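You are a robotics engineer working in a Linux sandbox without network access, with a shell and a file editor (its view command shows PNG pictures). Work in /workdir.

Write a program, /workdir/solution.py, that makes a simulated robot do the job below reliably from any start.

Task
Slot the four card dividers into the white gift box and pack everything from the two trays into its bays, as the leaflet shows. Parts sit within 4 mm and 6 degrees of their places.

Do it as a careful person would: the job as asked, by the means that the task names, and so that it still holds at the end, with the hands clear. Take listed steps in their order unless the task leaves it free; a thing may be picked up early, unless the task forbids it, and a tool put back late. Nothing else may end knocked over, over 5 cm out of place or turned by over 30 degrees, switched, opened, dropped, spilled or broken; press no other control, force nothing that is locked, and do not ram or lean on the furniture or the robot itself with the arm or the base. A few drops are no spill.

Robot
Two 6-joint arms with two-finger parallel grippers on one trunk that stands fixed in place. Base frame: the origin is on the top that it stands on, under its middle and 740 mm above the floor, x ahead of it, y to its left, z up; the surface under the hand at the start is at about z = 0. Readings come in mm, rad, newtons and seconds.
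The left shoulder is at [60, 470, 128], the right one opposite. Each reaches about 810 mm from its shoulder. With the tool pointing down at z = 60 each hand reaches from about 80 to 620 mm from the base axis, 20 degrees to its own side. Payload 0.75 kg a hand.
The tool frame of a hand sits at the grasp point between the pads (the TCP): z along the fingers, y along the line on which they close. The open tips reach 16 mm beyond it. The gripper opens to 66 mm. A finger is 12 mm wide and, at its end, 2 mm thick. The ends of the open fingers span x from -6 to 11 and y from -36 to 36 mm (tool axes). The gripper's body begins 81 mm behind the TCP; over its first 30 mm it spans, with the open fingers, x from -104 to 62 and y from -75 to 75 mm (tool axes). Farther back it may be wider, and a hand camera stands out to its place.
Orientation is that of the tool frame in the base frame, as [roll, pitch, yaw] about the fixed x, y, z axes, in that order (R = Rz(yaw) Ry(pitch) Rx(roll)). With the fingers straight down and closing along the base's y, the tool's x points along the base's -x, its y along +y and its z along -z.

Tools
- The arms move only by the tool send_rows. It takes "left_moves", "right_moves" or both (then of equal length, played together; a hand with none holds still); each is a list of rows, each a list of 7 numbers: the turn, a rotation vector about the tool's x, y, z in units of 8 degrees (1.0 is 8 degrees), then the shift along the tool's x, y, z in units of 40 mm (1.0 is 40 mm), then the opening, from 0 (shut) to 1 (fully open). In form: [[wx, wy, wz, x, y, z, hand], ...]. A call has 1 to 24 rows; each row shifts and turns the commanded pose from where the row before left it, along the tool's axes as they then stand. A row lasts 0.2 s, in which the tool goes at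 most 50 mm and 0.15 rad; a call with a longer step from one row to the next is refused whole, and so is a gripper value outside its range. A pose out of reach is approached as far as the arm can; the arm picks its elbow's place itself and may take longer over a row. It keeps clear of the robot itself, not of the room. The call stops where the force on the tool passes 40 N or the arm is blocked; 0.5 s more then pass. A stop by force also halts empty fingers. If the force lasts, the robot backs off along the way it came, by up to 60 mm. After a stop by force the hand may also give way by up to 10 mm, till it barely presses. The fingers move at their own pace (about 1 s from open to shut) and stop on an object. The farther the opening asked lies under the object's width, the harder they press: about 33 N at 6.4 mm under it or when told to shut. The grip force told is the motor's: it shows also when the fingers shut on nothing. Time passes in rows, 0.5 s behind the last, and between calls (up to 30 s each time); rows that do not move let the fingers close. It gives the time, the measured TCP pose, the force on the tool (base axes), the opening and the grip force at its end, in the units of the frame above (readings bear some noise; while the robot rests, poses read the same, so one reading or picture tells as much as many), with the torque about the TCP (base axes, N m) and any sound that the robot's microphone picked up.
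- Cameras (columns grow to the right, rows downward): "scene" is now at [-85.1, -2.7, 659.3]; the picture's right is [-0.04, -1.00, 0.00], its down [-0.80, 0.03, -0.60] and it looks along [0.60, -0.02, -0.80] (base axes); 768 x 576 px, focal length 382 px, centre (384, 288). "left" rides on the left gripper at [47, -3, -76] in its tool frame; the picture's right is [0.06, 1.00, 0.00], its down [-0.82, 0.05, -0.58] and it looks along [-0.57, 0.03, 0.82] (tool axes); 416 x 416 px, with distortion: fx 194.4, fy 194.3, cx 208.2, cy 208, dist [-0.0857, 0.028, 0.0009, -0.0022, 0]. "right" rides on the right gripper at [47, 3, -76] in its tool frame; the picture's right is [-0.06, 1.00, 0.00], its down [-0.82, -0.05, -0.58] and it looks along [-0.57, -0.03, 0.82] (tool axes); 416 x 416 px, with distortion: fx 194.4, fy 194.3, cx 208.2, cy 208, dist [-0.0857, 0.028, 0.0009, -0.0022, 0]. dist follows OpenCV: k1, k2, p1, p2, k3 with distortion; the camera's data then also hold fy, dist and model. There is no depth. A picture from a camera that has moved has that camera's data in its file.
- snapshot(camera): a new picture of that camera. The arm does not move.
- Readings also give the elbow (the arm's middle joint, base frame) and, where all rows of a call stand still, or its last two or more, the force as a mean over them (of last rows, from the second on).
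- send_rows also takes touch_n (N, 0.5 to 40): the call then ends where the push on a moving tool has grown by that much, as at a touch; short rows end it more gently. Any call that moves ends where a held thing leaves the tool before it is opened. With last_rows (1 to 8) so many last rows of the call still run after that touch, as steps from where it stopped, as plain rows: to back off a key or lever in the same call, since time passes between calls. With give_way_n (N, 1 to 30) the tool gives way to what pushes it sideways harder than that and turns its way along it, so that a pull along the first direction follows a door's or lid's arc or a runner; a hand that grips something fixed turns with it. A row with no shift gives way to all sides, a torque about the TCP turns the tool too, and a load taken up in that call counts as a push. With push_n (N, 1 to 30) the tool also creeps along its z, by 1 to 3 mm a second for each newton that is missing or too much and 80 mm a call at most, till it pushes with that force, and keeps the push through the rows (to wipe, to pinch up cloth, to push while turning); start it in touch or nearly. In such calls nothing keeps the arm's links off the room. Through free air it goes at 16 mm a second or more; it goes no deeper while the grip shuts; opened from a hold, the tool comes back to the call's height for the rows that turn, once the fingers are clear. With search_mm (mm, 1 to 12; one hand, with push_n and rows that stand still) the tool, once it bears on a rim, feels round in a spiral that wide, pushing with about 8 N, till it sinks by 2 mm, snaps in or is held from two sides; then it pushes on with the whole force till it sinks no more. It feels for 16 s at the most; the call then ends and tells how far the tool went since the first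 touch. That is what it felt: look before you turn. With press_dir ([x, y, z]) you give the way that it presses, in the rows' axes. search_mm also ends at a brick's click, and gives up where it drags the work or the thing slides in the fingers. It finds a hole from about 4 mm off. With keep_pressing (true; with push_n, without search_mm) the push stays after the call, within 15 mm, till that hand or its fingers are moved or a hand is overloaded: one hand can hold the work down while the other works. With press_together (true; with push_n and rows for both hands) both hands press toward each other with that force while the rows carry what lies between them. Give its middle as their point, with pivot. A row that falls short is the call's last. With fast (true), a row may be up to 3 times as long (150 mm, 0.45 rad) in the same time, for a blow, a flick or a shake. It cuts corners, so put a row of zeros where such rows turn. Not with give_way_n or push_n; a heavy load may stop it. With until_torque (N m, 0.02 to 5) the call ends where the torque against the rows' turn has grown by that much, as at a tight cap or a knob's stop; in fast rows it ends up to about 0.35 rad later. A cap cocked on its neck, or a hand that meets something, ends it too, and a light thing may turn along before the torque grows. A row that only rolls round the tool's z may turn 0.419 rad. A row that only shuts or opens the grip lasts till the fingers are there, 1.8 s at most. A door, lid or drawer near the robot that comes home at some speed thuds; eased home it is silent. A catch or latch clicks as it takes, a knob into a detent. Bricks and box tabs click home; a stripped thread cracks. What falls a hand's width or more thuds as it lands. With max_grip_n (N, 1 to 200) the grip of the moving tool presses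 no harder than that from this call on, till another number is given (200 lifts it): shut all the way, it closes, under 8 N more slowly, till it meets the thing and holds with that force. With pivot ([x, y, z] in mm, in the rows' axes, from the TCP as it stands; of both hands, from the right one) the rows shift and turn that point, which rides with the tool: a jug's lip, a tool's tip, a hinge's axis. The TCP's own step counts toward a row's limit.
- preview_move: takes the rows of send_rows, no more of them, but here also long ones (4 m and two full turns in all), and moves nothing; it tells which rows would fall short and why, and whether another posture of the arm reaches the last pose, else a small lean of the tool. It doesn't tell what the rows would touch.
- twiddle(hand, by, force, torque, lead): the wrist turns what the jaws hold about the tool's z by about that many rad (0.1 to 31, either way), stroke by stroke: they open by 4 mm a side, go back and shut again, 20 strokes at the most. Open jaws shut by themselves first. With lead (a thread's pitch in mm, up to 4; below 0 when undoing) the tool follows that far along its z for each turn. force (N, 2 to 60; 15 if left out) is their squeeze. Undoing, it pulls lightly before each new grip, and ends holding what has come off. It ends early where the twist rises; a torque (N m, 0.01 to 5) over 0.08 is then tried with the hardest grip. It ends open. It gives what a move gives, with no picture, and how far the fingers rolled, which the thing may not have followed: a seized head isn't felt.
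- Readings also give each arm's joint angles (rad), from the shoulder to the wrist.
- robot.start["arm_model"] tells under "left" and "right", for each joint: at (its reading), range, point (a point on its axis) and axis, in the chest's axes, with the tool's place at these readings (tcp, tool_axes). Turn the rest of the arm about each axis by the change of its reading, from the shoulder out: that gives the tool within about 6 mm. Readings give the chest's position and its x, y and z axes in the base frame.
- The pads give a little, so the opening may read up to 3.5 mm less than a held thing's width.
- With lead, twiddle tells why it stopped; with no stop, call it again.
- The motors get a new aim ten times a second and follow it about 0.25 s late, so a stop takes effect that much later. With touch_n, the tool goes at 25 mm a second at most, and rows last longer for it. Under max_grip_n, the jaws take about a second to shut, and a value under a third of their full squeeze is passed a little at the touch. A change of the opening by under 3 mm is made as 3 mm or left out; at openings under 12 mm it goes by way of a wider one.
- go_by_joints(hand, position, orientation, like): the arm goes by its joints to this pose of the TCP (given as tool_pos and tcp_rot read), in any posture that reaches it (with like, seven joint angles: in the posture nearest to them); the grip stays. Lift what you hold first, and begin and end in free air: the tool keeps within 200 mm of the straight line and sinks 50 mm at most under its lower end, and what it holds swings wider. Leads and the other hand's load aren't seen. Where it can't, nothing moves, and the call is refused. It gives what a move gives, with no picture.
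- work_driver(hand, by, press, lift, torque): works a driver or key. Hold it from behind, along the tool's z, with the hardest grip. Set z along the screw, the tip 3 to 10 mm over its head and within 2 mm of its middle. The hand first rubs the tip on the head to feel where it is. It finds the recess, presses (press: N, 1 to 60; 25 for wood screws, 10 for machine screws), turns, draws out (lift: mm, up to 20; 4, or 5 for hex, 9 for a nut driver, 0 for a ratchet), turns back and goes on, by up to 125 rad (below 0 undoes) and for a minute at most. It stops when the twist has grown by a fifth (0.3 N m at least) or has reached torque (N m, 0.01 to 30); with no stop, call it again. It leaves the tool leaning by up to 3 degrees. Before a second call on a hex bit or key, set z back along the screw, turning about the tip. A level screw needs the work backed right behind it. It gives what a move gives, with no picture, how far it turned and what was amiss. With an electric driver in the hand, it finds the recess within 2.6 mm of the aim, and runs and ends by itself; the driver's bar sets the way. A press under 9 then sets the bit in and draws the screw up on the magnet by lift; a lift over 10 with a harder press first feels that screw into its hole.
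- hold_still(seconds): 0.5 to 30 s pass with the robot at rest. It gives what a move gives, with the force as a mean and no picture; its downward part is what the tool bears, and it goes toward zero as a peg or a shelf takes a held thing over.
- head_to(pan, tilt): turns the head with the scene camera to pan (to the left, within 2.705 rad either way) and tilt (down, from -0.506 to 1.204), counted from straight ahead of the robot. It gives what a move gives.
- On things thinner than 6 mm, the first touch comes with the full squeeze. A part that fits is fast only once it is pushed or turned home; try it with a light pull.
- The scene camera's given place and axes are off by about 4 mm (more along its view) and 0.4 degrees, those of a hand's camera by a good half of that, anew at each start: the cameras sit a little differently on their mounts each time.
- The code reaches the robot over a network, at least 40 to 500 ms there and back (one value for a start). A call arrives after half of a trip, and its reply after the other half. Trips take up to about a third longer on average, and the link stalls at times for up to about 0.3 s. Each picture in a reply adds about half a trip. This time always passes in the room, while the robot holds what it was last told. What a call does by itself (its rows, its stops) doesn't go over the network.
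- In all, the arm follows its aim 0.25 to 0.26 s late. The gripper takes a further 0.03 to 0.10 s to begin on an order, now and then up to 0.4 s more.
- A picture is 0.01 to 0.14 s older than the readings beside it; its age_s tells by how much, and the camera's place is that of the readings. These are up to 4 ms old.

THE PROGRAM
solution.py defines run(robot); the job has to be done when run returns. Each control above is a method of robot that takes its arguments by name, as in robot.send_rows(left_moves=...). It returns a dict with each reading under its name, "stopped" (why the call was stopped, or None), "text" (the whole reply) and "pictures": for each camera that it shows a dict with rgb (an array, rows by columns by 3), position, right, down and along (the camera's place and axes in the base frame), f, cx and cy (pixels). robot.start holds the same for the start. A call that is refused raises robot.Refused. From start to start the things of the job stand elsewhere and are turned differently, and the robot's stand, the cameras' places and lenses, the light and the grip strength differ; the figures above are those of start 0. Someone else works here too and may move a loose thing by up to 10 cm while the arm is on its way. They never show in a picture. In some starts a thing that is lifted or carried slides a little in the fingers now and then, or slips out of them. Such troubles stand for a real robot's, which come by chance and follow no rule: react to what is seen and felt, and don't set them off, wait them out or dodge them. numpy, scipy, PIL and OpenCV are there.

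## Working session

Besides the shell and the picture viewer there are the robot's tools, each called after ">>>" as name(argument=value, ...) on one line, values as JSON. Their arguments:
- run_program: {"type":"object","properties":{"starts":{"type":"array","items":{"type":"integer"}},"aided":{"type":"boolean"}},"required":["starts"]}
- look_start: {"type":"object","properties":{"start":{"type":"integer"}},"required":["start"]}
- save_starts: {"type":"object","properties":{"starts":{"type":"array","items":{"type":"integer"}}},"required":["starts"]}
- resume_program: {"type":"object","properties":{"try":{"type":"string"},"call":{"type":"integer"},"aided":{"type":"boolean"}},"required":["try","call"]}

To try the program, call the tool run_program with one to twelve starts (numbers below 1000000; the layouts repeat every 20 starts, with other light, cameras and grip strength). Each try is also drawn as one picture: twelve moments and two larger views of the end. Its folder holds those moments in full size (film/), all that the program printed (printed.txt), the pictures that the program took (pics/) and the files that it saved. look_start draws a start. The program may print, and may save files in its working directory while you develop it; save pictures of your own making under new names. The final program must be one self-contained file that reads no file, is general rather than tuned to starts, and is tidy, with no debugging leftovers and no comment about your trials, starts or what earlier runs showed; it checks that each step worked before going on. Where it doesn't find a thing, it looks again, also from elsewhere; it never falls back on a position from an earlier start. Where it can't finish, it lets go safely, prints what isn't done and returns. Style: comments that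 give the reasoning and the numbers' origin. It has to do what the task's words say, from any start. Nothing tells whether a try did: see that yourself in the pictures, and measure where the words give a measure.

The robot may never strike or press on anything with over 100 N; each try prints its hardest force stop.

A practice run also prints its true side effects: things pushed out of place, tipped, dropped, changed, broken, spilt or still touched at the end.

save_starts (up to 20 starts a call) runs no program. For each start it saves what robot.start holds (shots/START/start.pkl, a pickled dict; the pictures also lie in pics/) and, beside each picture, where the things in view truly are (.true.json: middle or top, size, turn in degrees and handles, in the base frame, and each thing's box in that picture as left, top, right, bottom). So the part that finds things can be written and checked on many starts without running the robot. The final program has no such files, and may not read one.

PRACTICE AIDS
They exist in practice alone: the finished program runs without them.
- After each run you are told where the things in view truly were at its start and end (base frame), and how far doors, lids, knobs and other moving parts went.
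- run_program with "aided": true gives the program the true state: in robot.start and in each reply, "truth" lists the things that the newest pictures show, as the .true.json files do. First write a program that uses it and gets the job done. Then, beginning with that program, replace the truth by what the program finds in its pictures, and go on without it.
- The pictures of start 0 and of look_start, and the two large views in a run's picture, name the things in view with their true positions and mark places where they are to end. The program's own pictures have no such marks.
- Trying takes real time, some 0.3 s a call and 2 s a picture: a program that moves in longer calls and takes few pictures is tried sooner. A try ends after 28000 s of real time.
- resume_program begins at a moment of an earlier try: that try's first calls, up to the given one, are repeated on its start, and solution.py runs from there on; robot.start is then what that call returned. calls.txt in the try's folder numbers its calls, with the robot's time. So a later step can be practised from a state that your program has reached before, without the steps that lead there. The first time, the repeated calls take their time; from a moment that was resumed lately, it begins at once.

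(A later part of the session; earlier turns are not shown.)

```bash
cd /workdir && sed -n 60,125p src/e_find.py; sed -n 1,20p src/f_world.py; cat src/g_rig.py
```

```text
            for i, j in peaks]


def hunt(views, outlines, bodies, frame, doubt):
    """The step of a frame that best lays outlines, moving with it, on the edges in their pictures.

    Many steps within the doubt are tried; each round closes in on the best ones with less blur.
    """
    random, mean, cloud = np.random.default_rng(0), np.zeros(6), 1.5 * doubt
    for blur, count in ((4.0, 4000), (3.0, 1000), (2.0, 600), (1.3, 600)):
        steps = random.multivariate_normal(mean, cloud, count)
        turns, scores = Rotation.from_rotvec(-steps[:, 3:]).as_matrix(), []
        for view, outline in zip(views, outlines):
            log = np.log(cv2.GaussianBlur(view.smooth, (0, 0), blur / 2))
            points = apply(inv(frame), outline.points(bodies)) @ turns + steps[:, None, :3]
            uv = view.pixel(apply(inv(view.T) @ frame, points))
            change = sample(log, uv + blur * outline.normal) - sample(log, uv - blur * outline.normal)
            score = np.clip((change * outline.change).sum(2) / np.maximum(outline.contrast, 0.3), -0.6, 0.6)
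            scores.append(score * view.sees(uv))
        score = np.hstack(scores).mean(1) - 0.001 * (steps @ np.linalg.inv(doubt) * steps).sum(1)
        best = steps[np.argsort(-score)[:12]]
        mean, cloud = best[:4].mean(0), 1.5 * np.cov(best.T) + 0.03 * cloud
    return mean


def sights(views, bodies, spacing):
    """The views that show enough of the first body, and its outlines in them."""
    outlines = [Outline(view, bodies, [0], spacing) for view in views]
    enough = [len(outline.uv) >= 8 for outline in outlines]
    return list(itertools.compress(views, enough)), list(itertools.compress(outlines, enough))


def snap(views, shape, T, others, doubt, reaches=(4.0, 2.5)):
    """Pull one shape onto the pictures' edges. Gives its pose, the share of its visible outline
    that is there (and in the right colour), and the number of points on that outline."""
    first, information = T, np.linalg.inv(doubt)
    for reach in reaches:
        bodies = [(shape, T)] + others
        views, outlines = sights(views, bodies, 2.0)
        if not views:
            return T, 0.0, 0
        design = np.vstack([outline.motion(view, bodies)[0] for view, outline in zip(views, outlines)])
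        places, worth = np.hstack([outline.find_edges(view, reach) for view, outline in zip(views, outlines)])
        step, _, fit = settle(design, places, worth, information, step_of(inv(T) @ first),
                              np.maximum(0.7, reach * np.array([0.5, 0.35, 0.25])))
        T = T @ twist(step)
    total, ends = 0.0, np.cumsum([len(outline.uv) for outline in outlines])
    for view, outline, part in zip(views, outlines, np.split(fit, ends)):
        outline.motion(view, [(shape, T)] + others)
        total += agreement(view, outline, part, 0) * len(part)
    return T, total / len(fit), len(fit)


def home_in(views, shape, T, others, doubt):
    """Like `snap`, but from anywhere within a wide doubt."""
    bodies = [(shape, T)] + others
    showing, outlines = sights(views, bodies, 9.0 if shape.radius > LARGE else 4.0)
    if not showing:
        return T, 0.0, 0
    return snap(views, shape, T @ twist(hunt(showing, outlines, bodies, T, doubt)), others, doubt / 9)


# ----------------------------------------------------------------------------
# What is believed about the arms, the cameras and the things: one Kalman filter
# ----------------------------------------------------------------------------
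class Place:
    """A pose, `local`, on a holder: an arm, a thing, or None for the room."""

    def __init__(self, holder, local):
        self.holder, self.local = holder, local

    @property
    def pose(self):
        return self.local if self.holder is None else self.holder.pose @ self.local


class Thing(Place):
    def __init__(self, kind, at):
        super().__init__(None, np.eye(4))
        self.kind, self.shape, self.at = kind, SHAPES[kind], at


# ----------------------------------------------------------------------------
# Moving and looking
# ----------------------------------------------------------------------------
FINGERTIPS = np.array([(x, y, TIP) for x in (-6, 9) for y in (-15, 15)], float)
CLEAR = 118.0  # the height at which things travel: 30 mm over the bottles, the tallest things here
PRESS = 3.0    # N: several times the weight of what is dragged, and far too little to dent a carton


def within_reach(arm, T):
    """A pose, drawn in toward the shoulder as far as needed, or moved off it: a wall stands beside the elbow."""
    inward = unit(np.r_[arm.points[1, :2] - T[:2, 3], 0])
    while arm.stretch(T) > 588 and np.linalg.norm(arm.points[1, :2] - T[:2, 3]) > 100:
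        T = shifted(T, 3 * inward)
    while arm.elbow_out(T) > 50:
        T = shifted(T, -3 * inward)
    return T


class Rig:
    def __init__(self, robot):
        self.robot, self.world = robot, World(robot.start)
        self.arms = self.world.arms

    def other(self, arm):
        return self.arms[arm is self.arms[0]]

    def held(self, arm):
        return next((thing for thing in self.world.things if thing.holder is arm), None)

    def call(self, control, **arguments):
        try:
            reply = getattr(self.robot, control)(**arguments)
        except self.robot.Refused as refusal:
            raise Trouble('%s was refused: %s' % (control, refusal))
        for arm in self.arms:
            before = arm.pose
            arm.read(reply)
            self.world.moved(arm, before)
        return reply

    def anchor(self, arm):
        """Rows go on from the last command, which a stop leaves unknown. This gives a known one."""
        aim = arm.solve(raised(arm.reading, 5), arm.q) + arm.sag
        T = arm.chain(aim)[0]
        self.call('go_by_joints', hand=arm.side, position=T[:3, 3].tolist(),
                  orientation=Rotation.from_matrix(T[:3, :3]).as_euler('xyz').tolist(),
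                  like=np.insert(arm.q, 2, 0).tolist())
        arm.aim, arm.heading = aim, np.zeros(6)

    def send(self, arm, waypoints, pace=40.0, force=(0, 0, 0), **options):
        """Through true poses, at a pace in mm a row. Two still rows at the end let the joints come to rest."""
        if arm.aim is None:
            self.anchor(arm)
        aims = [aim + arm.lead_for(force) for aim in arm.aims_along(waypoints, pace)]
        rows = [[*map(float, row), arm.opening / OPEN] for row in arm.rows_for(aims) + [[0] * 6] * 2]
        last, arm.aim = arm.aim, None
        for first in range(0, len(rows), 24):
            reply = self.call('send_rows', **{arm.side + '_moves': rows[first:first + 24]}, **options)
            if reply['stopped']:
                raise Trouble('the %s arm was stopped: %s' % (arm.side, reply['stopped']))
        arm.aim = last

    def move(self, arm, waypoints, pace=40.0):
        self.send(arm, waypoints, pace)
        arm.learn_lag()

    def creep(self, arm, T, step=6.0):
        """Go down to a pose in short steps, correcting on the way. Tells how far above it the hand stays.

        Corrections that ride on a steady descent hold the line to about 0.4 mm. The hand is soft, so
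        it meets things with a few newtons only; two steps in a row that fall well short show that.
        """
        poor = 0
        for _ in range(int(abs(arm.pose[2, 3] - T[2, 3]) / step) + 5):
            left = arm.pose[2, 3] - T[2, 3]
            height = left * (1 - 1 / np.ceil(left / step - 0.2)) if left > step else 0.0
            self.move(arm, [raised(T, height)], pace=step / 2.5)
            short = arm.pose[2, 3] - T[2, 3] - height
            poor = poor + 1 if short > (left - height) * 0.6 else 0
            if poor == 2 or (height == 0 and short < 1.0):
                break
        return arm.pose[2, 3] - T[2, 3]

    def drag(self, arm, shift):
        """Press the fingertips on what lies under them and draw them along. Tells how far they went.

        The pull grows by what the soft arm gives over the way that is left, so it can't overshoot.
        """
        force = np.array([0, 0, -PRESS])
        self.send(arm, [raised(arm.pose, -1)], force=force)
        first = arm.pose
        for _ in range(14):
            went = (apply(arm.pose, (0, 0, TIP)) - apply(first, (0, 0, TIP))) * (1, 1, 0)
            if (shift - went) @ unit(shift) < 0.3 or np.linalg.norm(force[:2]) > PRESS:
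                break
            self.send(arm, [shifted(first, shift)], 1.5, force)
            force += 0.14 * unit(shift - went) * max(1.5, np.linalg.norm(shift - went))
        self.send(arm, [arm.pose], force=(0, 0, -PRESS))
        return went

    def fingers(self, arm, opening, force=None):
        arm.opening = min(opening, OPEN)
        self.send(arm, [], **({} if force is None else {'max_grip_n': force}))

    def extremes(self, arm):
        """The fingertips and the corners of what they hold, in the tool's axes."""
        thing = self.held(arm)
        return FINGERTIPS if thing is None else np.r_[FINGERTIPS, apply(thing.local, thing.shape.corners)]

    def above(self, arm, T, height):
        """A pose, raised if need be till the hand and its load are all above a height."""
        return within_reach(arm, raised(T, max(0.0, height - apply(T, self.extremes(arm))[:, 2].min())))

    def travel(self, arm, T):
        """Up, across at a clear height, and down to a pose."""
        A, B = (self.above(arm, X, CLEAR) for X in (arm.pose, T))
        way = [glide(A, B, share) for share in (0.25, 0.5, 0.75)]
        self.move(arm, [A, *(within_reach(arm, X) for X in way if arm.elbow_out(X) > 55), B, T])

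    def park(self, arm):
        """Beside its tray, where the hand hides nothing from the scene camera."""
        T = pose(300, arm.sign * 500, 230) @ DOWN
        if apart(arm.pose, T)[0] > 30:
            self.travel(arm, T)

    def picture(self, arm):
        name = 'scene' if arm is None else arm.side
        return self.robot.snapshot(camera=name)['pictures'][name]

    def look(self, arm):
        return self.world.look(self.picture(arm), arm)

    def follow(self, arms, thing, doubt=None, guesses=()):
        """Look from some hands. Pick up a thing's trail if it has shifted within a doubt, or what is under it has."""
        world, pictures = self.world, [self.picture(arm) for arm in arms]
        views, ground = world.look_together(pictures, arms), world.ground(thing.middle)
        if ground and world.support(ground, 100) < 0.45:
            if world.chase(views, ground, resting(ground.shape, ground.pose, 12, 3)):
                views = world.look_together(pictures, arms)
            if world.support(ground, 100) < 0.28:
                raise Trouble('the %s is not where it was' % ground.kind)
        if doubt is not None and world.chase(views, thing, doubt, guesses):
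            world.look_together(pictures, arms)
```

```bash
cd /workdir && cat src/h_survey.py src/i_plan.py
```

```text
# ----------------------------------------------------------------------------
# Taking stock, and finding again what has moved
# ----------------------------------------------------------------------------
# How many there are of each small thing, and how it is turned on its tray.
KIT = {'tube': (2, 0), 'charger': (2, 0), 'insert': (1, 0), 'dental kit': (1, 0), 'comb': (1, 0),
       'cotton buds': (1, 0), 'cable': (1, 90), 'tea': (1, 90), 'towel': (2, 0), 'battery': (2, 0), 'bottle': (2, 0)}
# The dividers stand in a rack, 32 mm apart. One looks like the next, so they are sought together.
RACK = [('long divider', pose())] + [('short divider', pose(-32.3 * k, yaw=-90)) for k in (1, 2, 3)]
RACK_SHAPE = joined([(SHAPES[kind], T) for kind, T in RACK])
# The axes of a thing that can point up when it has toppled.
UP, SIDES, SLANTS = (0, 0, 1), [(0, 1, 0), (0, -1, 0), (1, 0, 0), (-1, 0, 0)], [(0, 0.6, 0.8), (0, -0.6, 0.8)]
TOPPLED = {'battery': SIDES, 'tea': SIDES, 'charger': SIDES, 'insert': SIDES, 'bottle': SIDES[:1],
           'short divider': SIDES[:2], 'long divider': SIDES[2:]}


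def stance(thing, T):
    """Of the axes of a thing that can point up, the one that comes nearest to it at a pose."""
    return max([UP] + TOPPLED.get(thing.kind, []), key=lambda up: T[2, :3] @ up)


def laid(world, shape, T, up):
    """The pose nearest to T in which a shape rests with a given axis of its own pointing up."""
    axis = T[:3, :3] @ up
    turn = unit(np.cross(axis, (0, 0, 1))) * np.arccos(np.clip(axis[2], -1, 1))
    T = about(apply(T, shape.middle), twist(np.r_[0, 0, 0, turn])) @ T
    return raised(T, world.level(shape, T) - (T[2, 3] if up == UP else lowest(shape, T)))


def turns_of(shape, T, most):
    """The turns to try in a search: fine enough that no corner of the shape moves by more than 3.5 mm."""
    step = 360.0 if shape.is_round and tilt_of(T) < 45 else min(12.0, 200 / shape.radius)
    return np.arange(-int(most / step), int(most / step) + 1) * step


def sightings(world, view, shape, T, half, turn, count):
    """Scored poses of a shape within `half` mm and `turn` degrees of T, the best first."""
    others, turns, found = world.bodies() + world.blinds(), turns_of(shape, T, turn), []
    peaks = [(score, raised(X, world.level(shape, X) - world.level(shape, T)))
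             for score, X in search(view, shape, T, half, turns, 4 if shape.radius > LARGE else 2, 6 * count)]
    for score, X in itertools.islice((peak for peak in peaks if world.is_free(shape, peak[1])), count):
        X, match, points = snap([view], shape, X, others, resting(shape, X, 4, 3))
        if match > 0.4 and points > 13 and world.is_free(shape, X):
            found.append((match + 0.5 * score, X))
    return sorted(found, key=lambda item: -item[0])


def missing(world):
    wanted = dict({kind: count for kind, (count, _) in KIT.items()}, **{'long divider': 1, 'box': 1, 'tray': 2})
    return [kind for kind, count in wanted.items() if len(world.of_kind(kind)) < count]


def find_furniture(world, picture):
    """The box in the middle and a tray on either side of it. Each teaches the camera's pose and tint for the next."""
    for kind, y in (('box', -40), ('tray', 290), ('tray', -350)):
        if not any(abs(thing.pose[1, 3] - y) < 170 for thing in world.of_kind(kind)):
            view = world.look(picture, None) if world.things else world.view(picture, None)
            for _, T in sightings(world, view, SHAPES[kind], pose(330, y), 160, 25, 12)[:1]:
                world.add(kind, laid(world, SHAPES[kind], T, UP))


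def find_kit(world, view, trays, turn):
    """Look for all that is missing on and around trays. The surest sighting takes its place first."""
    found = []
    for tray, kind in itertools.product(trays, missing(world)):
        floor = pose(*tray.pose[:2, 3], FLOOR, yaw_of(tray.pose))
        if kind == 'long divider':
            found += [(score + 0.2, kind, T) for score, T in sightings(world, view, RACK_SHAPE, floor, 140, turn, 4)]
        elif kind in KIT:
            count, yaw = KIT[kind]
            found += [(score, kind, T) for score, T in
                      sightings(world, view, SHAPES[kind], floor @ pose(yaw=yaw), 140, turn, count + 3)]
    for score, kind, T in sorted(found, key=lambda item: -item[0]):
        parts = RACK if kind == 'long divider' else [(kind, pose())]
        if score > 0.7 and kind in missing(world) and all(world.is_free(SHAPES[k], T @ X) for k, X in parts):
            for k, X in parts:
                world.add(k, T @ X)


def viewpoint(arm, target, yaw, pitch, distance, roll=0.0):
    """A tool pose from which the hand's camera has a target in the open part of its picture."""
    T = pose(0, 0, 0, yaw, pitch, roll) @ DOWN
    camera = T @ arm.mount
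    ray = camera[:3, :3] @ unit(np.array([0, -0.3, 1]))
    return within_reach(arm, shifted(T, target - distance * ray - camera[:3, 3]))


def close_views(rig, point):
    """Views of a point from the nearer free hand, from one side after another."""
    for arm in sorted(rig.arms, key=lambda arm: (rig.held(arm) is not None, -arm.sign * point[1]))[:1]:
        for yaw, pitch in ((0, -10), (-70, -10), (-30, -30)):
            rig.travel(arm, viewpoint(arm, point, arm.sign * yaw, pitch, 260))
            yield rig.look(arm)


def calibrate(rig, arm):
    """Pictures of the known things from different postures teach the arm's errors."""
    world = rig.world
    box = world.box.pose[:3, 3]
    tray = max((thing.pose[:3, 3] for thing in world.of_kind('tray')), key=lambda place: arm.sign * place[1])
    pictures, aligned, agreed = [rig.picture(arm)], 0, 0
    for share, yaw, pitch, roll, distance in ((0.3, -20, 0, 0, 330), (0, 20, -15, 0, 270), (0, -80, 0, 0, 270),
                                              (1, -80, -25, 0, 290), (1, -35, -10, -15, 270), (1, 0, -15, 0, 260)):
        rig.travel(arm, viewpoint(arm, tray + share * (box - tray), arm.sign * yaw, pitch, distance, arm.sign * roll))
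        pictures.append(rig.picture(arm))
        aligned += world.align_fingers(pictures, arm)
        agreed += world.look(pictures[-1], arm, rough=agreed < 2).fit > 0.6
    if agreed < 4 or not aligned:
        raise Trouble("the %s hand's pictures do not agree with the scene" % arm.side)


def take_stock(rig):
    """Find everything, first with the scene camera and then, for what is missing, from the hands."""
    world = rig.world
    for arm in rig.arms:
        rig.park(arm)
    for turn in (12, 45):
        if missing(world):
            picture = rig.picture(None)
            find_furniture(world, picture)
            find_kit(world, world.look(picture, None), world.of_kind('tray'), turn)
            world.look(picture, None)
    if set(FURNITURE) & set(missing(world)):
        raise Trouble('the box and both trays were not found')
    for arm in rig.arms:
        calibrate(rig, arm)
        rig.park(arm)
    for tray in world.of_kind('tray'):
        for view in close_views(rig, tray.pose[:3, 3]) if missing(world) else ():
            find_kit(world, view, [tray], 45)
    review(rig)


def seek(world, view, thing, half):
    """Where a thing has been shifted to, within `half` mm of where it last was; None if it isn't seen."""
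    shape, was_lost, thing.lost = world.loaded(thing), thing.lost, True
    T = laid(world, shape, thing.pose, stance(thing, thing.pose))
    found = sightings(world, view, shape, T, half, 30 if thing.kind in FURNITURE else 90, 6)
    thing.lost = was_lost
    return next((X for score, X in found if score > 0.7), None)


def falls(world, view, thing, spot):
    """Rough poses into which a thing may have fallen near a spot: at any height, turned over by a quarter at most."""
    shape, found = thing.shape, []
    for up, rise in itertools.product([UP, *SLANTS, *TOPPLED.get(thing.kind, [])], (0, 20, 45)):
        if thing.pose[2, :3] @ up > -0.5:
            T = raised(laid(world, shape, shifted(thing.pose, spot - thing.middle), up), rise)
            peaks = search(view, shape, T, 120, turns_of(shape, T, 180 if shape.is_round else 90), 2, 8)
            found += itertools.islice((peak for peak in peaks if world.is_free(shape, raised(peak[1], 10))), 2)
    return [T for _, T in sorted(found, key=lambda peak: -peak[0])[:8]]


def examine(world, views, thing, guesses):
    """Fit rough poses of a thing to several views. Gives the likeliest, with a score; lying plainly counts for it."""
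    shape, others, found = thing.shape, world.bodies() + world.blinds(), [(0.0, None)]
    for T, scales in itertools.product(guesses, ((0.3,), (10, 5))):
        for scale in scales:
            T, match, points = home_in(views, shape, T, others, resting(shape, T, 5, 5, scale, scale))
        flat = laid(world, shape, T, stance(thing, T))
        rise = lowest(shape, T) - lowest(shape, flat)
        plain = abs(rise) < 3 and apart(T, flat)[1] < 4
        propped = rise > -4 and gap([(shape, T)], world.bodies()) < 4
        if match > 0.4 and points > 60 and (plain or propped) and world.is_free(shape, raised(T, 0 if plain else 3)):
            found.append((match + 0.1 * plain + 0.05 * (tilt_of(T) < 45) + 0.1 * np.log(points / 200), flat if plain else T))
    return max(found, key=lambda item: item[0])


def recover(rig, thing, overview):
    """Find a lost thing. It may lie on anything and at any slant, so views from several sides must agree on it."""
    world = rig.world
    sighted = [T for T in (seek(world, overview, thing, half) for half in (120, 260)) if T is not None]
    for T in [thing.pose] + sighted[-1:]:
        spot = apply(T, thing.shape.middle) * (1, 1, 0)
        views = list(close_views(rig, spot))
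        score, best = examine(world, views, thing, sighted)
        if score < 0.75:
            best = examine(world, views, thing, sum((falls(world, view, thing, spot) for view in views), sighted))[1]
        if best is not None:
            return world.stand(thing, best, resting(thing.shape, best, 1.5, 1.5, 1, 1.5))
    raise Trouble('the %s cannot be found' % thing.kind)


def review(rig):
    """Check what is believed against the scene camera, and seek what has moved or is lost."""
    world = rig.world
    for arm in rig.arms:
        rig.park(arm)
    picture = rig.picture(None)
    view = world.look(picture, None)
    for thing in world.known():
        # What is in the box is mostly hidden from here, so a poor match says little about it.
        exposed = thing is world.box or not (thing.rides_on(world.box) or thing.holder in rig.arms)
        least, *unevenness = (0.55, 0.1, 0.1) if thing.kind in FURNITURE else (0.35, 1, 2)
        T = seek(world, view, thing, 120) if exposed and world.support(thing, 10) < least else None
        if T is not None:
            world.stand(thing, T, resting(thing.shape, T, 3, 2, *unevenness))
            view = world.look(picture, None)
    for thing in world.things:
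        if thing.lost:
            recover(rig, thing, view)


# ----------------------------------------------------------------------------
# Choosing a hand and a grip
# ----------------------------------------------------------------------------
class Grip:
    """One way to hold a thing: the tool's pose on it, its width there, the squeeze in N, and a cost."""

    def __init__(self, tool, width, force, cost):
        self.tool, self.width, self.force, self.cost = tool, width, force, cost


def grips(spots, width, force, yaws=(0, 180), cost=0):
    """Grips from above with the fingertips at any of some spots, the best first. Leaning adds reach."""
    return [Grip(pose(*spot, yaw, pitch) @ DOWN @ pose(z=-TIP), width, force, cost + rank + abs(pitch) / 12)
            for (rank, spot), yaw, pitch in itertools.product(enumerate(spots), yaws, (0, -8, -16, -24, 8, 16))]


def turning_grips(shape, force):
    """Grips for standing a toppled thing up: across each side that fits the hand, from all round."""
    size, options = shape.high - shape.low, []
    for across, pitch, yaw in itertools.product((pose(), pose(yaw=90), pose(roll=90)), range(0, 360, 15), (0, 180)):
        T = across @ pose(pitch=pitch) @ pose(yaw=yaw)
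        tool = shifted(T, shape.middle + 0.2 * size * T[:3, 2]) @ DOWN @ pose(z=10 - TIP)
        options.append(Grip(tool, size @ np.abs(T[:3, 1]), force, 3))
    return [grip for grip in options if grip.width < OPEN - 1]


# The tips go only as deep as a safe hold needs, because the bays leave them little room. Cartons
# and soft things get a light squeeze; the thin dividers feel the full one at the first touch anyway.
CARTON_GRIPS = grips([(0, 0, 9), (-12, 0, 9), (0, 0, 11), (-30, 0, 9), (30, 0, 9)], 27, 8)
GRIPS = {
    'short divider': grips([(0, 0, 20), (-12, 0, 20)], 3, 200),
    'long divider': grips([(0, 0, 20), (0, 14, 20), (0, 56, 20)], 3, 200, (90, -90)),
    'tube': grips([(-24, 0, 7.5), (-24, 0, 9.5)], 23.5, 10),
    'charger': grips([(0, 0, 16), (-12, 0, 16), (12, 0, 16)], 33, 15),
    'insert': grips([(0, 0, 16)], 3, 15),  # by the web between its holes: it is too wide for the hand
    'dental kit': CARTON_GRIPS, 'comb': CARTON_GRIPS, 'cotton buds': CARTON_GRIPS,
    'cable': grips([(0, 0, 6), (0, 0, 9)], 38, 10),
    'tea': grips([(0, 0, 21)], 38, 8) + grips([(0, 0, 21)], 54, 8, (90, -90), 6),
    'towel': grips([(0, 0, 8), (-12, 0, 8), (0, 0, 10), (-26, 0, 8), (26, 0, 8)], 41, 8),
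    'battery': grips([(0, 0, 50), (-15, 0, 50), (15, 0, 50)], 28, 30),
    'bottle': grips([(0, 0, 68)], 20, 25, range(0, 360, 30)),
}
TURNING_GRIPS = {kind: turning_grips(SHAPES[kind], force)
                 for kind, force in (('battery', 33), ('bottle', 25), ('charger', 15), ('insert', 8), ('tea', 8))}
LET_GO = 4.0  # the fingers open this much wider than a thing to let go of it
AJAR = 4.0    # the opening for pressing on a thing's top
SNUG = ('short divider', 'long divider', 'insert', 'bottle')  # these have about 1 mm of play in their places
TALL = ('battery',)                                           # and this would topple if drawn by its top
DRIFTS = {'tube': (-1.5, 0), 'charger': (-1.3, 0), 'battery': (0, 0.8)}  # how far these move as they drop, measured


def levelled(thing):
    """A thing's pose without a slight tilt, which the pads will take out."""
    T = thing.pose
    return T if tilt_of(T) > 7 else pose(*thing.middle, yaw_of(T)) @ inv(pose(*thing.shape.middle))


def room(world, thing, T, opening):
    """The gap between a hand at a pose and all but the thing that it handles."""
    hand = hand_bodies(T, opening)
    return gap(hand, world.bodies(thing), min(6.0, *(lowest(*body) for body in hand)))


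def reaches(arm, T, rise, spare=1.0):
    """Whether a hand gets to a pose and to one above it, its wrist unwound. Plans keep some reach spare."""
    def easy(X):
        q = arm.joints_for(X, margin=0.1 + 0.1 * spare) if arm.stretch(X) < 591 - 7 * spare and arm.has_room(X) else None
        return q is not None and abs(q[3]) < 1.5 and q[4] > 0.25  # a nearly straight wrist would whirl round

    return abs(yaw_of(T @ DOWN)) < 120 - 5 * spare and easy(raised(T, rise)) and easy(T)


def strain(arm, T):
    """A small cost for a far turned wrist and a far stretched arm."""
    return abs(yaw_of(T @ DOWN)) / 200 + max(0, arm.stretch(T) - 540) / 40


def release_height(world, thing, T, opening, most):
    """How far above a pose the hand has to stay for its fingers to be clear; None if over `most`."""
    def clear(height):
        return room(world, thing, raised(T, height), opening) > 1.0

    low, high = 0.0, most
    if not clear(high):
        return None
    if clear(low):
        return low
    while high - low > 1:
        middle = (low + high) / 2
        low, high = (low, middle) if clear(middle) else (middle, high)
    return high


def clearance(world, thing, T, most):
    """The gap around a thing on its way down to a pose, up to a limit."""
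    return gap([(thing.shape, raised(T, height)) for height in (4, 12, 24, 36)], world.bodies(thing), most)


def neighbours(world, thing, T):
    """The loose things in the box that lie next to or under a thing at a pose."""
    return [other for other in world.known(thing) if other.holder is world.box and other.kind not in SNUG
            and gap([(thing.shape, T)], [other.body], 6) < 6]


def centred(world, thing, place):
    """Where to let go for a place: up to 2 mm off it, in the middle of the room that ribs and neighbours leave."""
    place = Place(place.holder, place.local @ pose(*-np.array(DRIFTS.get(thing.kind, (0, 0)))))
    # Of a tube, only the corners of the thin crimp come near the ribs.
    for axis in np.eye(3)[int(thing.kind == 'tube'):2] if thing.kind not in SNUG else ():
        options = [(abs(way), Place(place.holder, place.local @ pose(*way * axis))) for way in np.arange(-2, 2.1, 0.5)]
        others = [other.body for other in world.known(thing) if axis[1] or other.kind in ('box', 'long divider')]
        place = max(options, key=lambda item: gap([(thing.shape, raised(item[1].pose, 4))], others, 1.5) - item[0] / 4)[1]
    return place


def tippings(thing):
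    """A thing's poses when tipped up about an edge of its underside, the slightest first, with a cost."""
    shape, options = thing.shape, []
    # Half of the angle at which the thing would topple, and no more than the slope of a finger's back.
    most = np.minimum((25, 20), np.arctan2(shape.high[:2], shape.middle[2]) / DEG / 2) * (thing.kind not in SNUG + TALL)
    for roll, pitch in itertools.product(range(-20, 21, 4), range(-25, 26, 5)):
        if abs(pitch) <= most[0] and abs(roll) <= most[1] and min(abs(roll), abs(pitch)) <= 5:
            X = about((np.sign(pitch) * shape.high[0], -np.sign(roll) * shape.high[1]), pose(pitch=pitch, roll=roll))
            X = shifted(X, (0, -apply(X, shape.middle)[1], 0))  # a long edge slides as the thing sinks, its middle falls straight
            options.append(((apply(X, shape.middle)[2] - shape.middle[2]) / 2 + (abs(roll) + abs(pitch)) / 8, X))
    return sorted(options, key=lambda item: item[0])


def landing(world, arm, thing, grip, T, limit, spare=1.0):
    """The pose, relative to its place T, in which a thing is best let go, and a cost.

    The fingers are wedges, too thick for the gaps beside most things. Leaning away from a wall
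    makes room for them, and a thing that already rests on one edge sinks flat without wandering.
    The cost is the free fall that remains, in mm, and a little for the tipping.
    """
    best = limit, None
    least = clearance(world, thing, T, 2.2) - 0.2  # tipping must not bring a thing closer to the walls on its way in
    for cost, X in tippings(thing):
        # A thing that falls while tipped lands on a corner, so there the fall counts for more.
        tool, weight = T @ X @ grip.tool, 1 + cost / 15
        if cost > best[0] - 1:
            break
        height = release_height(world, thing, tool, grip.width + LET_GO, (best[0] - cost) / weight)
        if height is not None and reaches(arm, raised(tool, height), RIM + 8 - height, spare) and (
                tilt_of(X) < 1 or clearance(world, thing, raised(T @ X, height), 2.2) > least):
            best = cost + weight * height, inv(T) @ raised(T @ X, height)
    return best


def best_grip(world, thing, start, goal, limit):
    """The cheapest way to take a thing from one pose to another: (cost, arm, grip); the limit and None if none."""
    best = limit, None, None
    for grip, arm in itertools.product(sorted(GRIPS[thing.kind], key=lambda grip: grip.cost), world.arms):
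        ends = start @ grip.tool, goal @ grip.tool
        total = grip.cost + sum(strain(arm, T) for T in ends)
        if (total < best[0] - 0.3 and reaches(arm, ends[0], 50) and reaches(arm, ends[1], RIM + 8)
                and room(world, thing, ends[0], grip.width + 6) > 1):
            fall, release = landing(world, arm, thing, grip, goal, min(55, 4 * (best[0] - total)))
            if release is not None:
                best = total + fall / 4, arm, grip
    return best


def pressing(world, thing, place):
    """Where to put the shut fingertips on a thing to draw it to a place: the arm, and its pose on the thing.

    A thing that is turned is drawn by the end that is farther off, else by its middle.
    """
    def off(spot):
        return (apply(place.pose, spot) - apply(thing.pose, spot))[:2]

    middle = thing.shape.middle
    ends = [middle + (s * 0.65 * thing.shape.high[0], 0, 0) for s in (-1, 1)]
    end = max(ends, key=lambda spot: np.linalg.norm(off(spot)))
    for spot in [end, middle] if np.linalg.norm(off(end) - off(middle)) > 1.0 else [middle]:
        over = apply(thing.pose, spot) + (0, 0, 100)
        depth, owner = cast([thing.body], over, np.array([[0, 0, -1.0]]))[:2]
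        for pitch, arm in itertools.product((0, -10, -20), sorted(world.arms, key=lambda arm: -arm.sign * over[1])):
            T = pose(*over[:2], over[2] - depth[0], yaw_of(place.pose), pitch) @ DOWN @ pose(-4, 0, -TIP)
            if owner[0] == 0 and reaches(arm, T, 70, 0) and room(world, thing, T, AJAR) > 1:
                return arm, inv(thing.pose) @ T
    return None, None


def stopovers(world, thing, stances=(UP,), yaws=(0, 90)):
    """Where one hand can leave a thing for the other: a divider in a free slot, the rest on the table."""
    if thing.kind.endswith('divider'):
        places = [Place(world.box, pose(0, y, FLOOR)) for y in SLOTS_Y if thing.kind == 'short divider']
    else:
        places = [Place(None, laid(world, thing.shape, pose(x, y, 0, yaw), up))
                  for x, y, up, yaw in itertools.product((125, 95), (0, 90, -90), stances, yaws)]
    return [place for place in places if max(apart(place.pose, thing.pose)) > 15
            and gap([(thing.shape, raised(place.pose, 1))], world.bodies(thing), 30) > (0.3 if place.holder else 20)]


def handholds(world, thing, T, spare):
    """The arms and grips that can hold a thing at a pose with some room to spare, each with a cost for leaning."""
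    found = {}
    for grip in GRIPS[thing.kind] + TURNING_GRIPS.get(thing.kind, []):
        tool = T @ grip.tool
        lean = tilt_of(tool @ DOWN)
        if lean < 65 and abs(tool[2, 1]) < 0.7 and room(world, thing, tool, min(OPEN, grip.width + 6) + spare) > 1:
            found.update({(arm, grip): grip.cost + (lean / 30) ** 2 for arm in world.arms if reaches(arm, tool, 90)})
    return found


def righting(world, thing):
    """The first leg of the shortest way, by stopovers, that leaves a thing upright and square; None if there is none.

    Taken with the hand leaning one way and put down with it leaning the other, a thing turns over by a quarter.
    """
    places = stopovers(world, thing, [UP] + TOPPLED.get(thing.kind, []), range(0, 360, 45))

    @functools.lru_cache(None)
    def holds_at(place):
        return handholds(world, thing, levelled(thing), 0) if place is thing else handholds(world, thing, place.pose, 12)

    @functools.lru_cache(None)
    def leg(start, more):
        for place in places if holds_at(start) else ():
            if more or (tilt_of(place.pose) if thing.shape.is_round else apart(pose(), place.local)[1]) < 1:
                costs = {way: cost + holds_at(place)[way] for way, cost in holds_at(start).items() if way in holds_at(place)}
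                if costs and (not more or leg(place, more - 1)):
                    return (*min(costs, key=costs.get), place)
        return None

    return leg(thing, 0) or leg(thing, 1) or leg(thing, 2) or leg(thing, 3)


def route(world, thing, goal):
    """The next leg of a thing's way to a place: the arm, the grip and the leg's end; None if there is no way."""
    (cost, arm, grip), stop = best_grip(world, thing, levelled(thing), goal.pose, 30), goal
    # A stopover is worth its while if it saves about 14 mm of free fall.
    for place in stopovers(world, thing) if cost > 7 else ():
        first = best_grip(world, thing, levelled(thing), place.pose, cost - 3.5)
        second = first[1] and best_grip(world, thing, place.pose, goal.pose, cost - 3.5 - first[0])
        if second and second[1]:
            cost, arm, grip, stop = 3 + first[0] + second[0], first[1], first[2], place
    if arm is not None:
        return arm, grip, stop
    onward = any(best_grip(world, thing, place.pose, goal.pose, 25)[1] for place in stopovers(world, thing))
    return righting(world, thing) if onward else None


def clearing(world, thing):
    """The nearest place to which a hemmed-in thing can be drawn, to lie flat where a hand gets at it; or None."""
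    def play(T):
        return gap([(thing.shape, raised(T, 2))], world.bodies(thing), 0)

    # The soft arm lets a wall guide the thing along, so the way may cut into one a little.
    ways, least = apply(pose(yaw=yaw_of(world.box.pose)), np.c_[ring(1, 1, 36), np.zeros(36)]), play(thing.pose) - 4
    for distance in range(15, 200, 15):
        ways = [way for way in ways if play(shifted(thing.pose, distance * way)) > least]
        for T in sorted((shifted(thing.pose, distance * way) for way in ways), key=play, reverse=True):
            flat = laid(world, thing.shape, T, stance(thing, T))
            if apply(T, thing.shape.corners)[:, 0].max() < LEAFLET and play(flat) > -2 and handholds(world, thing, flat, 10):
                return Place(None, T)
    return None
```

```bash
cd /workdir && cat src/j_skills.py src/k_job.py
```

```text
# ----------------------------------------------------------------------------
# Taking and putting
# ----------------------------------------------------------------------------
def holds(arm, thing):
    """The pads give a little, so the opening reads somewhat less than the thing's width."""
    return max(thing.grip.width - 6, 0.6) < arm.width < thing.grip.width + 4


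def check_hold(arm, thing):
    if not holds(arm, thing):
        raise Trouble('the %s is not in the hand' % thing.kind)


def seat_in_hand(world, arm, thing, grip):
    """The pads centre a thing and turn it parallel to them; along them it stays as it lay."""
    world.hand_over(thing, arm)
    world.loosen(thing.at, seen_from(thing.local, np.eye(4), spread((0.3, 3, 0.3), (2, 0.3, 3))))
    squared = [1, 3, 5]
    noise = spread(0.3, (0.35, 0, 0.3 if thing.kind.endswith('divider') else 0.7))[squared][:, squared]
    world.learn((adjoint(thing.local) @ world.block(thing.at))[squared], -step_of(thing.local @ grip.tool)[squared], noise)


def take(rig, arm, thing, grip):
    """Come down on a thing in stages, making sure at each that it is still there, and lift it."""
    world, planned = rig.world, thing.pose
    slotted = thing.kind in SNUG and thing.rides_on(world.box) and lowest(*thing.body) < FLOOR + 10

    def tool(height=0.0):
        return raised(levelled(thing) @ grip.tool, height)

    def check(least):
        if slotted:
            return rig.follow([arm], thing)
        world.loosen(thing.at, resting(thing.shape, thing.pose, 0.7, 0.5, 0.1, 0.7))
        rig.follow([arm], thing, resting(thing.shape, thing.pose, 8, 6, 1, 1))
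        if apart(thing.pose, planned)[0] > 6:
            world.hand_over(thing, None)  # it stays where it was seen, even if its tray has moved too
            raise Trouble('the %s has moved' % thing.kind)
        if world.support(thing) < least:
            thing.lost = True
            raise Trouble('the %s is not where it was' % thing.kind)

    rig.travel(arm, tool(next((height for height in (50, 70) if room(world, thing, tool(height), OPEN + 10) >= 6), 90)))
    check(0.28)
    # The insert's holes leave the fingers less room than is seen from outside.
    extras = (10,) if thing.kind == 'insert' else (24, 18, 12)
    extra = next((extra for extra in extras if room(world, thing, tool(), min(OPEN, grip.width + extra)) > 2), 6)
    rig.fingers(arm, grip.width + extra)
    rig.creep(arm, rig.above(arm, tool(), apply(thing.pose, thing.shape.corners)[:, 2].max() + 6), 20)
    check(0.25)
    if rig.creep(arm, tool(), 8) > 2.5:
        raise Trouble('the fingers met something above the %s' % thing.kind)
    check(0.15)
    thing.grip = grip
    rig.fingers(arm, 0, grip.force)
    check_hold(arm, thing)
    seat_in_hand(world, arm, thing, grip)
    start = arm.pose
    rig.move(arm, [raised(start, 15)], pace=4)
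    rig.move(arm, [raised(start, 50)], pace=15)
    check_hold(arm, thing)


def watch_point(rig, arm, T, thing, target):
    """The pose from which the free hand sees most of a thing at a target pose, while the other hand is at T."""
    world, free = rig.world, rig.other(arm)
    working = hand_bodies(T, arm.width) + hand_bodies(raised(T, 60), arm.width)
    bodies = [(thing.shape, target)] + world.bodies(thing) + working[:4]
    view, best = View(rig.robot.start['pictures'][free.side]), (0, None)
    for yaw, pitch in itertools.product((30, 60, 90), (-25, -45)):
        for distance in range(220, 460, 30):
            X = viewpoint(free, apply(target, thing.shape.middle), -free.sign * yaw, pitch, distance)
            hand = hand_bodies(X, OPEN)
            if reaches(free, X, 0) and apply(X, FINGERTIPS)[:, 2].min() > 105 and gap(hand, working, 30) >= 30:
                view.T = X @ free.mount
                best = max(best, (len(Outline(view, bodies + hand, [0]).uv), X), key=lambda item: item[0])
                break
    return best[1]


def watchers(rig, arm, T, thing, target):
    """One camera can't tell depth, so the free hand comes to watch from the side. Gives the hands that look."""
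    X = watch_point(rig, arm, T, thing, target)
    if X is None:
        return [arm]
    rig.travel(rig.other(arm), X)
    return [rig.other(arm), arm]


def draw_out(rig, arm):
    """Lift the fingers slowly out from between things, and open them when they are clear."""
    start = arm.pose
    rig.move(arm, [raised(start, 20)], pace=5)
    rig.move(arm, [rig.above(arm, raised(start, 45), RIM + 35)], pace=20)
    rig.fingers(arm, OPEN)


# The stops on the way down into the box: the height of the thing's underside, and the sideways miss
# that is allowed there. A strict stop lies just above each edge that a thing could catch on (the rim
# at 62, ribs and dividers at 40, the insert at 34, the notches at 22), and a mere check 8 mm below it.
ANY = 99.0
SNUG_STOPS = [(68, 2.0), (57, ANY), (52, ANY), (43.5, 0.8), (32, ANY)]
STOPS = {'short divider': SNUG_STOPS, 'long divider': SNUG_STOPS + [(25.5, 1.2), (14, ANY)], 'insert': SNUG_STOPS,
         'bottle': [(72, 2.0), (50, ANY), (37.5, 0.8), (26, ANY)]}
LOOSE_STOPS = [(72, 2.0), (44, 1.5)]
# A divider is only 2 mm shorter than the box is wide. Turned a little, it passes the rim with 7 mm to
# spare, and the walls centre it as it is turned back. The insert passes the rim 3 mm off the wall.
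ENTRIES = {'short divider': [pose(yaw=15), pose(yaw=-15)], 'long divider': [pose(yaw=12), pose(yaw=-12)],
           'insert': [pose(y=3)]}


class Delivery:
    """Lowering the held thing to a place and letting go of it."""

    def __init__(self, rig, arm, place):
        self.rig, self.world, self.arm, self.place = rig, rig.world, arm, place
        self.thing, self.cameras = rig.held(arm), [arm]
        self.snug = self.thing.kind in SNUG and place.holder is not None
        self.entry = min(ENTRIES.get(self.thing.kind, [pose()]), key=self.effort) if self.snug else pose()
        self.plan()

    def effort(self, entry):
        T = raised(self.place.pose @ entry, RIM) @ inv(self.thing.local)
        return not reaches(self.arm, T, 8), strain(self.arm, T)

    def plan(self):
        """Choose the pose in which to let go, for the thing as it now sits in the fingers."""
        thing = self.thing
        self.seat = thing.local
        grip = Grip(inv(self.seat), thing.grip.width, thing.grip.force, 0)
        self.release = landing(self.world, self.arm, thing, grip, self.place.pose, 75, spare=0)[1]
        if self.release is None:
            raise Trouble('there is no room for the %s' % thing.kind)

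    def bottom(self):
        return lowest(self.thing.shape, self.place.pose @ self.release)

    def aim(self, height):
        """The tool's pose for a height of the thing's underside."""
        T = self.place.pose @ between(pose(), self.entry, np.clip((height - 52) / 5, 0, 1))
        if self.snug and self.thing.kind == 'bottle' and height > 20:
            # A bottle enters its hole wherever the insert stands, and then draws that along to its place.
            holes = [self.world.of_kind('insert')[0].pose @ pose(y=y) for y in HOLES]
            T = min(holes, key=lambda hole: apart(hole, self.place.pose)[0])
        return raised(T @ self.release, height - self.bottom()) @ inv(self.thing.local)

    def slide_since(self, seat):
        corners = self.thing.shape.corners
        return np.linalg.norm(apply(self.thing.local, corners) - apply(seat, corners), axis=1).max()

    def inspect(self):
        """Look at the thing and its place. The box is light and may have been nudged."""
        world, thing = self.world, self.thing
        check_hold(self.arm, thing)
        world.loosen(thing.at, in_fingers(thing, 0.1, 0.1))
        world.loosen(world.box.at, spread((0.5, 0.5, 0), (0, 0, 0.2)))
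        self.rig.follow(self.cameras, thing, in_fingers(thing, 5, 6))

    def miss(self, height):
        """The largest sideways offset of the thing's corners from where they should be."""
        corners = apply(self.thing.local, self.thing.shape.corners)
        return np.abs((apply(self.arm.pose, corners) - apply(self.aim(height), corners)) @ self.place.pose[:3, :2]).max()

    def approach(self):
        """Bring the thing over its place, and see whether it has slid in the fingers on the way."""
        rig, arm = self.rig, self.arm
        rig.travel(arm, within_reach(arm, self.aim(98 if self.place.holder else self.bottom() + 30)))
        if self.place.holder:
            T = self.aim(max(40, self.bottom()))
            self.cameras = watchers(rig, arm, T, self.thing, T @ self.thing.local)
        self.world.loosen(self.thing.at, in_fingers(self.thing, 0.6, 0.4))
        self.inspect()
        if self.slide_since(self.seat) > 2:
            self.plan()

    def lower(self):
        """Go from stop to stop. After a miss, rise a little and come down again; after a catch, go back."""
        stops = STOPS.get(self.thing.kind, LOOSE_STOPS) if self.place.holder else [(self.bottom() + 14, ANY)]
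        last = (self.bottom() + 0.5, 1.2 if self.place.holder and not self.thing.kind.endswith('divider') else ANY)
        stops = [stop for stop in stops if stop[0] > last[0] + 6] + [last]
        at, misses, catches = 0, 0, 0
        while catches < (5 if self.snug else 3) and misses < 8:
            (height, play), seat = stops[at], self.thing.local
            self.rig.creep(self.arm, self.aim(height), 5 if self.snug else 8)
            self.inspect()
            if self.thing.middle[2] - apply(self.aim(height) @ self.thing.local, self.thing.shape.middle)[2] > 2.5 or (
                    self.slide_since(seat) > 4):
                at, catches = max(0, at - 1), catches + 1
            elif self.miss(height) > play * (1 + misses / 4):
                misses += 1
            elif at + 1 < len(stops):
                at, misses = at + 1, 0
                continue
            else:
                return
            self.rig.move(self.arm, [within_reach(self.arm, self.aim(stops[at][0] + 8.5))], pace=4)
        raise Trouble('the %s does not go into its place' % self.thing.kind)

    def let_go(self):
        """Open a little, draw the fingers out, and see where the thing has come to rest."""
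        rig, world, arm, thing = self.rig, self.world, self.arm, self.thing
        rig.fingers(arm, thing.grip.width + LET_GO + (10 if self.place.holder is None else 2 * (thing.grip.width < 10)))
        doubt = resting(thing.shape, self.place.pose, *((0.5, 0.3, 0.2, 0.2) if self.snug else (2, 2, 0.3, 0.4)))
        stuck = [thing.pose, between(thing.pose, self.place.pose, 0.4)] if apart(thing.pose, self.place.pose)[0] > 6 else []
        world.put(thing, self.place.holder, self.place.local, doubt)
        draw_out(rig, arm)
        for other in neighbours(world, thing, thing.pose):
            world.loosen(other.at, resting(other.shape, other.pose, 1, 0.7))
        rig.follow(self.cameras, thing, resting(thing.shape, thing.pose, 5, 5, 4, 7), stuck)

    def run(self):
        self.approach()
        self.lower()
        self.let_go()


def ease(rig, thing, place):
    """Draw a thing toward a place close by, with the fingertips on its top. Tells whether a hand got there."""
    world = rig.world
    arm, tool = pressing(world, thing, place)
    if arm is None:
        return False
    rig.park(rig.other(arm))
    rig.travel(arm, rig.above(arm, thing.pose @ tool, RIM + 30))
    cameras = watchers(rig, arm, thing.pose @ tool, thing, thing.pose)
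    world.loosen(thing.at, resting(thing.shape, thing.pose, 0.7, 0.5))
    rig.follow(cameras, thing)
    rig.fingers(arm, AJAR)
    rig.creep(arm, raised(thing.pose @ tool, 1), 8)
    spot = apply(tool, (0, 0, TIP))
    went = rig.drag(arm, (apply(place.pose, spot) - apply(thing.pose, spot)) * (1, 1, 0))
    draw_out(rig, arm)
    # The fingertips may have slid, or the thing may have turned about its other end.
    T = shifted(thing.pose, went - 0.6 * unit(went))
    world.stand(thing, T, resting(thing.shape, T, 1.5, 1.5, 0.3, 0.4))
    world.loosen(world.box.at, spread((1, 1, 0), (0, 0, 0.4)))
    rig.follow(cameras, thing, resting(thing.shape, T, 4, 4, 3, 5), [place.pose])
    return True


def deliver(rig, thing, places):
    """Put the held thing down at the first of some places that has room for it as it sits in the hand."""
    for place in places:
        try:
            delivery = Delivery(rig, thing.holder, place)
        except Trouble:
            continue
        return delivery.run()
    raise Trouble('there is no room to put the %s down' % thing.kind)


def carry(rig, thing, goal):
    """One leg of a thing's way to its goal. Tells whether there is a way."""
    if thing.holder not in rig.arms:
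        leg = route(rig.world, thing, goal)
        if leg is None:
            return False
        arm, grip, goal = leg
        rig.park(rig.other(arm))
        take(rig, arm, thing, grip)
    deliver(rig, thing, [goal] + stopovers(rig.world, thing))
    return True


def set_aside(rig, thing):
    """After a trouble, a fresh grip is the safest. Only a divider can't stand on the table for one."""
    if thing.holder in rig.arms and not thing.kind.endswith('divider'):
        deliver(rig, thing, stopovers(rig.world, thing))


def withdraw(rig):
    """After a trouble: note what has slipped from the fingers, and lift both hands clear."""
    for arm in rig.arms:
        thing = rig.held(arm)
        if thing is not None and not holds(arm, thing):
            rig.world.hand_over(thing, None)
            thing.lost, thing = True, None
        if thing is None and 0.6 < arm.width < OPEN - 2:
            rig.fingers(arm, max(arm.opening, arm.width + LET_GO))
        rig.move(arm, [rig.above(arm, arm.pose, CLEAR)], pace=10)
        if thing is None and arm.opening < OPEN:
            rig.fingers(arm, OPEN)


# ----------------------------------------------------------------------------
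# The job
# ----------------------------------------------------------------------------
BACK, FRONT = 33.25, -60.75           # the middles of the bays behind and before the long divider
BAYS = (104.9, 57.8, -11.25, -92.65)  # and from left to right
# The leaflet's steps in their order, with the places in the box. Within a step, what stands by a wall goes first.
PACKING = [
    ('short divider', 0, SLOTS_Y[2], 0), ('short divider', 0, SLOTS_Y[1], 0), ('short divider', 0, SLOTS_Y[0], 0),
    ('long divider', SLOT_X, 0, 0),
    ('tube', BACK, BAYS[0], 0), ('tube', BACK, BAYS[1], 0),
    ('charger', FRONT, BAYS[0], 0), ('charger', FRONT, BAYS[1], 0), ('insert', FRONT, BAYS[3], 0),
    ('dental kit', BACK, BAYS[2] + 29, 0), ('cotton buds', BACK, BAYS[2] - 29, 0), ('comb', BACK, BAYS[2], 0),
    ('cable', FRONT, BAYS[2] + 21.25, 0), ('tea', FRONT, BAYS[2] - 21.25, 0),
    ('towel', BACK, BAYS[2] + 21, 16.5), ('towel', BACK, BAYS[2] - 21, 16.5),
    ('battery', BACK, BAYS[3] - 16, 0), ('battery', BACK, BAYS[3] + 16, 0),
    ('bottle', FRONT, BAYS[3] + HOLES[0], 0), ('bottle', FRONT, BAYS[3] + HOLES[1], 0),
]
# The pictures place a thing to within 1 mm, so these aims are tighter than the task's 4 mm.
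# What would have to be taken out again for a correction need only be fair.
GOOD, FAIR = 2.0, 2.7


def lies_within(thing, place, distance):
    """Whether a thing rests within some mm of a place. The task allows 1.5 degrees for each mm."""
    T = inv(place.pose) @ thing.pose
    turn = tilt_of(T) if thing.shape.is_round else apart(pose(), T)[1]
    shift = np.linalg.norm(apply(T, thing.shape.middle) - thing.shape.middle)
    return max(shift, turn / 1.5) < distance and not thing.lost and not isinstance(thing.holder, Arm)


def beside(world, thing, place, packed):
    """The packed things that lie next to a place, in the same layer."""
    return [other for other in neighbours(world, thing, place.pose)
            if other in packed and packed[other].local[2, 3] == place.local[2, 3]]


def make_room(rig, thing, place, packed):
    """Where the things beside a place leave a gap of less than 2 mm, draw them outward, clear of the back ribs."""
    for other in beside(rig.world, thing, place, packed) * 2:
        home = packed[other]
        if other.kind not in TALL and gap([(thing.shape, place.pose)], [other.body]) < 2:
            outward = np.copysign(1.5, (home.local - place.local)[1, 3])
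            ease(rig, other, Place(home.holder, home.local @ pose(-0.8, outward)))


def advance(rig, thing, place, packed):
    """Do the next thing that brings a thing nearer to its place."""
    world = rig.world
    easy = thing.holder is world.box and thing.kind not in SNUG + TALL
    if easy and lies_within(thing, place, 9) and tilt_of(thing.pose) < 4 and ease(rig, thing, place):
        return
    if thing.holder not in rig.arms:
        make_room(rig, thing, place, packed)
    goal = centred(world, thing, place)
    if carry(rig, thing, goal):
        return
    if not lies_within(thing, place, 25):
        clear = None if thing.kind.endswith('divider') else clearing(world, thing)
        thing.lost = clear is not None and ease(rig, thing, clear)
    elif easy and ease(rig, thing, goal):
        return
    raise Trouble('no hand can take the %s to its place' % thing.kind)


def pack(rig, thing, place, packed, leeway):
    """Bring a thing to its place. After any trouble, take stock again and go on from how things then stand.

    The leeway, in mm, widens with each correction.
    """
    trouble = None
    for _ in range(14):
        try:
            if trouble:
                withdraw(rig)
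                review(rig)
                set_aside(rig, thing)
            trouble = None
            if lies_within(thing, place, leeway):
                return
            leeway += 0.5 * lies_within(thing, place, 9)
            advance(rig, thing, place, packed)
        except Trouble as news:
            trouble = news
    if not lies_within(thing, place, 9):
        raise trouble or Trouble('the %s does not stay in its place' % thing.kind)


def pack_step(rig, step, packed):
    """Pack the nearest thing that is left of a step's kind, and set right what that has nudged."""
    world, (kind, x, y, z) = rig.world, step
    place = Place(world.box, pose(x, y, FLOOR + z))
    left = [thing for thing in world.of_kind(kind) if thing not in packed]
    if not left:
        raise Trouble('no %s was found' % kind)
    thing = min(left, key=lambda thing: apart(thing.pose, world.box.pose)[0])
    pack(rig, thing, place, packed, FAIR if kind in SNUG + TALL else GOOD)
    packed[thing] = place
    for other in beside(world, thing, place, packed):
        pack(rig, other, packed[other], packed, FAIR)


def look_over(rig, packed):
    """Look into the packed box from both hands, and set right what has shifted and can still be got at."""
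    world = rig.world
    for thing in packed:
        world.loosen(thing.at, resting(thing.shape, thing.pose, 0.7, 0.4))
    for arm in rig.arms:
        rig.park(rig.other(arm))
        for x, y in ((BACK, 50), (FRONT, 20)):
            rig.travel(arm, viewpoint(arm, apply(world.box.pose, (x, arm.sign * y, 30)), 0, 0, 230))
            rig.follow([arm], world.box)
    for thing, place in packed.items():
        covered = len(neighbours(world, thing, place.pose)) > len(beside(world, thing, place, packed))
        if thing.kind == 'towel' or not (covered or thing.kind in SNUG):
            pack(rig, thing, place, packed, FAIR + 0.5)


def finish(rig):
    """Put down what is still held, and take the hands away."""
    withdraw(rig)
    for arm in rig.arms:
        thing = rig.held(arm)
        if thing is not None:
            T = pose(125, arm.sign * 90)
            rig.travel(arm, raised(T, 20) @ inv(thing.local))
            rig.creep(arm, T @ inv(thing.local))
            rig.fingers(arm, OPEN)
            rig.world.hand_over(thing, None)
        rig.park(arm)


def run(robot):
    rig, packed = Rig(robot), {}
    try:
        take_stock(rig)
        for step in PACKING:
            pack_step(rig, step, packed)
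        look_over(rig, packed)
    except Trouble as trouble:
        left = ', '.join(step[0] for step in PACKING[len(packed):])
        print('Stopped: %s. Not packed: %s.' % (trouble, left or 'nothing'))
    try:
        finish(rig)
    except Trouble as trouble:
        print('The hands could not be taken away: %s.' % trouble)
    for thing, place in packed.items():
        if not lies_within(thing, place, 4):
            print('The %s does not seem to sit exactly in its place.' % thing.kind)
```

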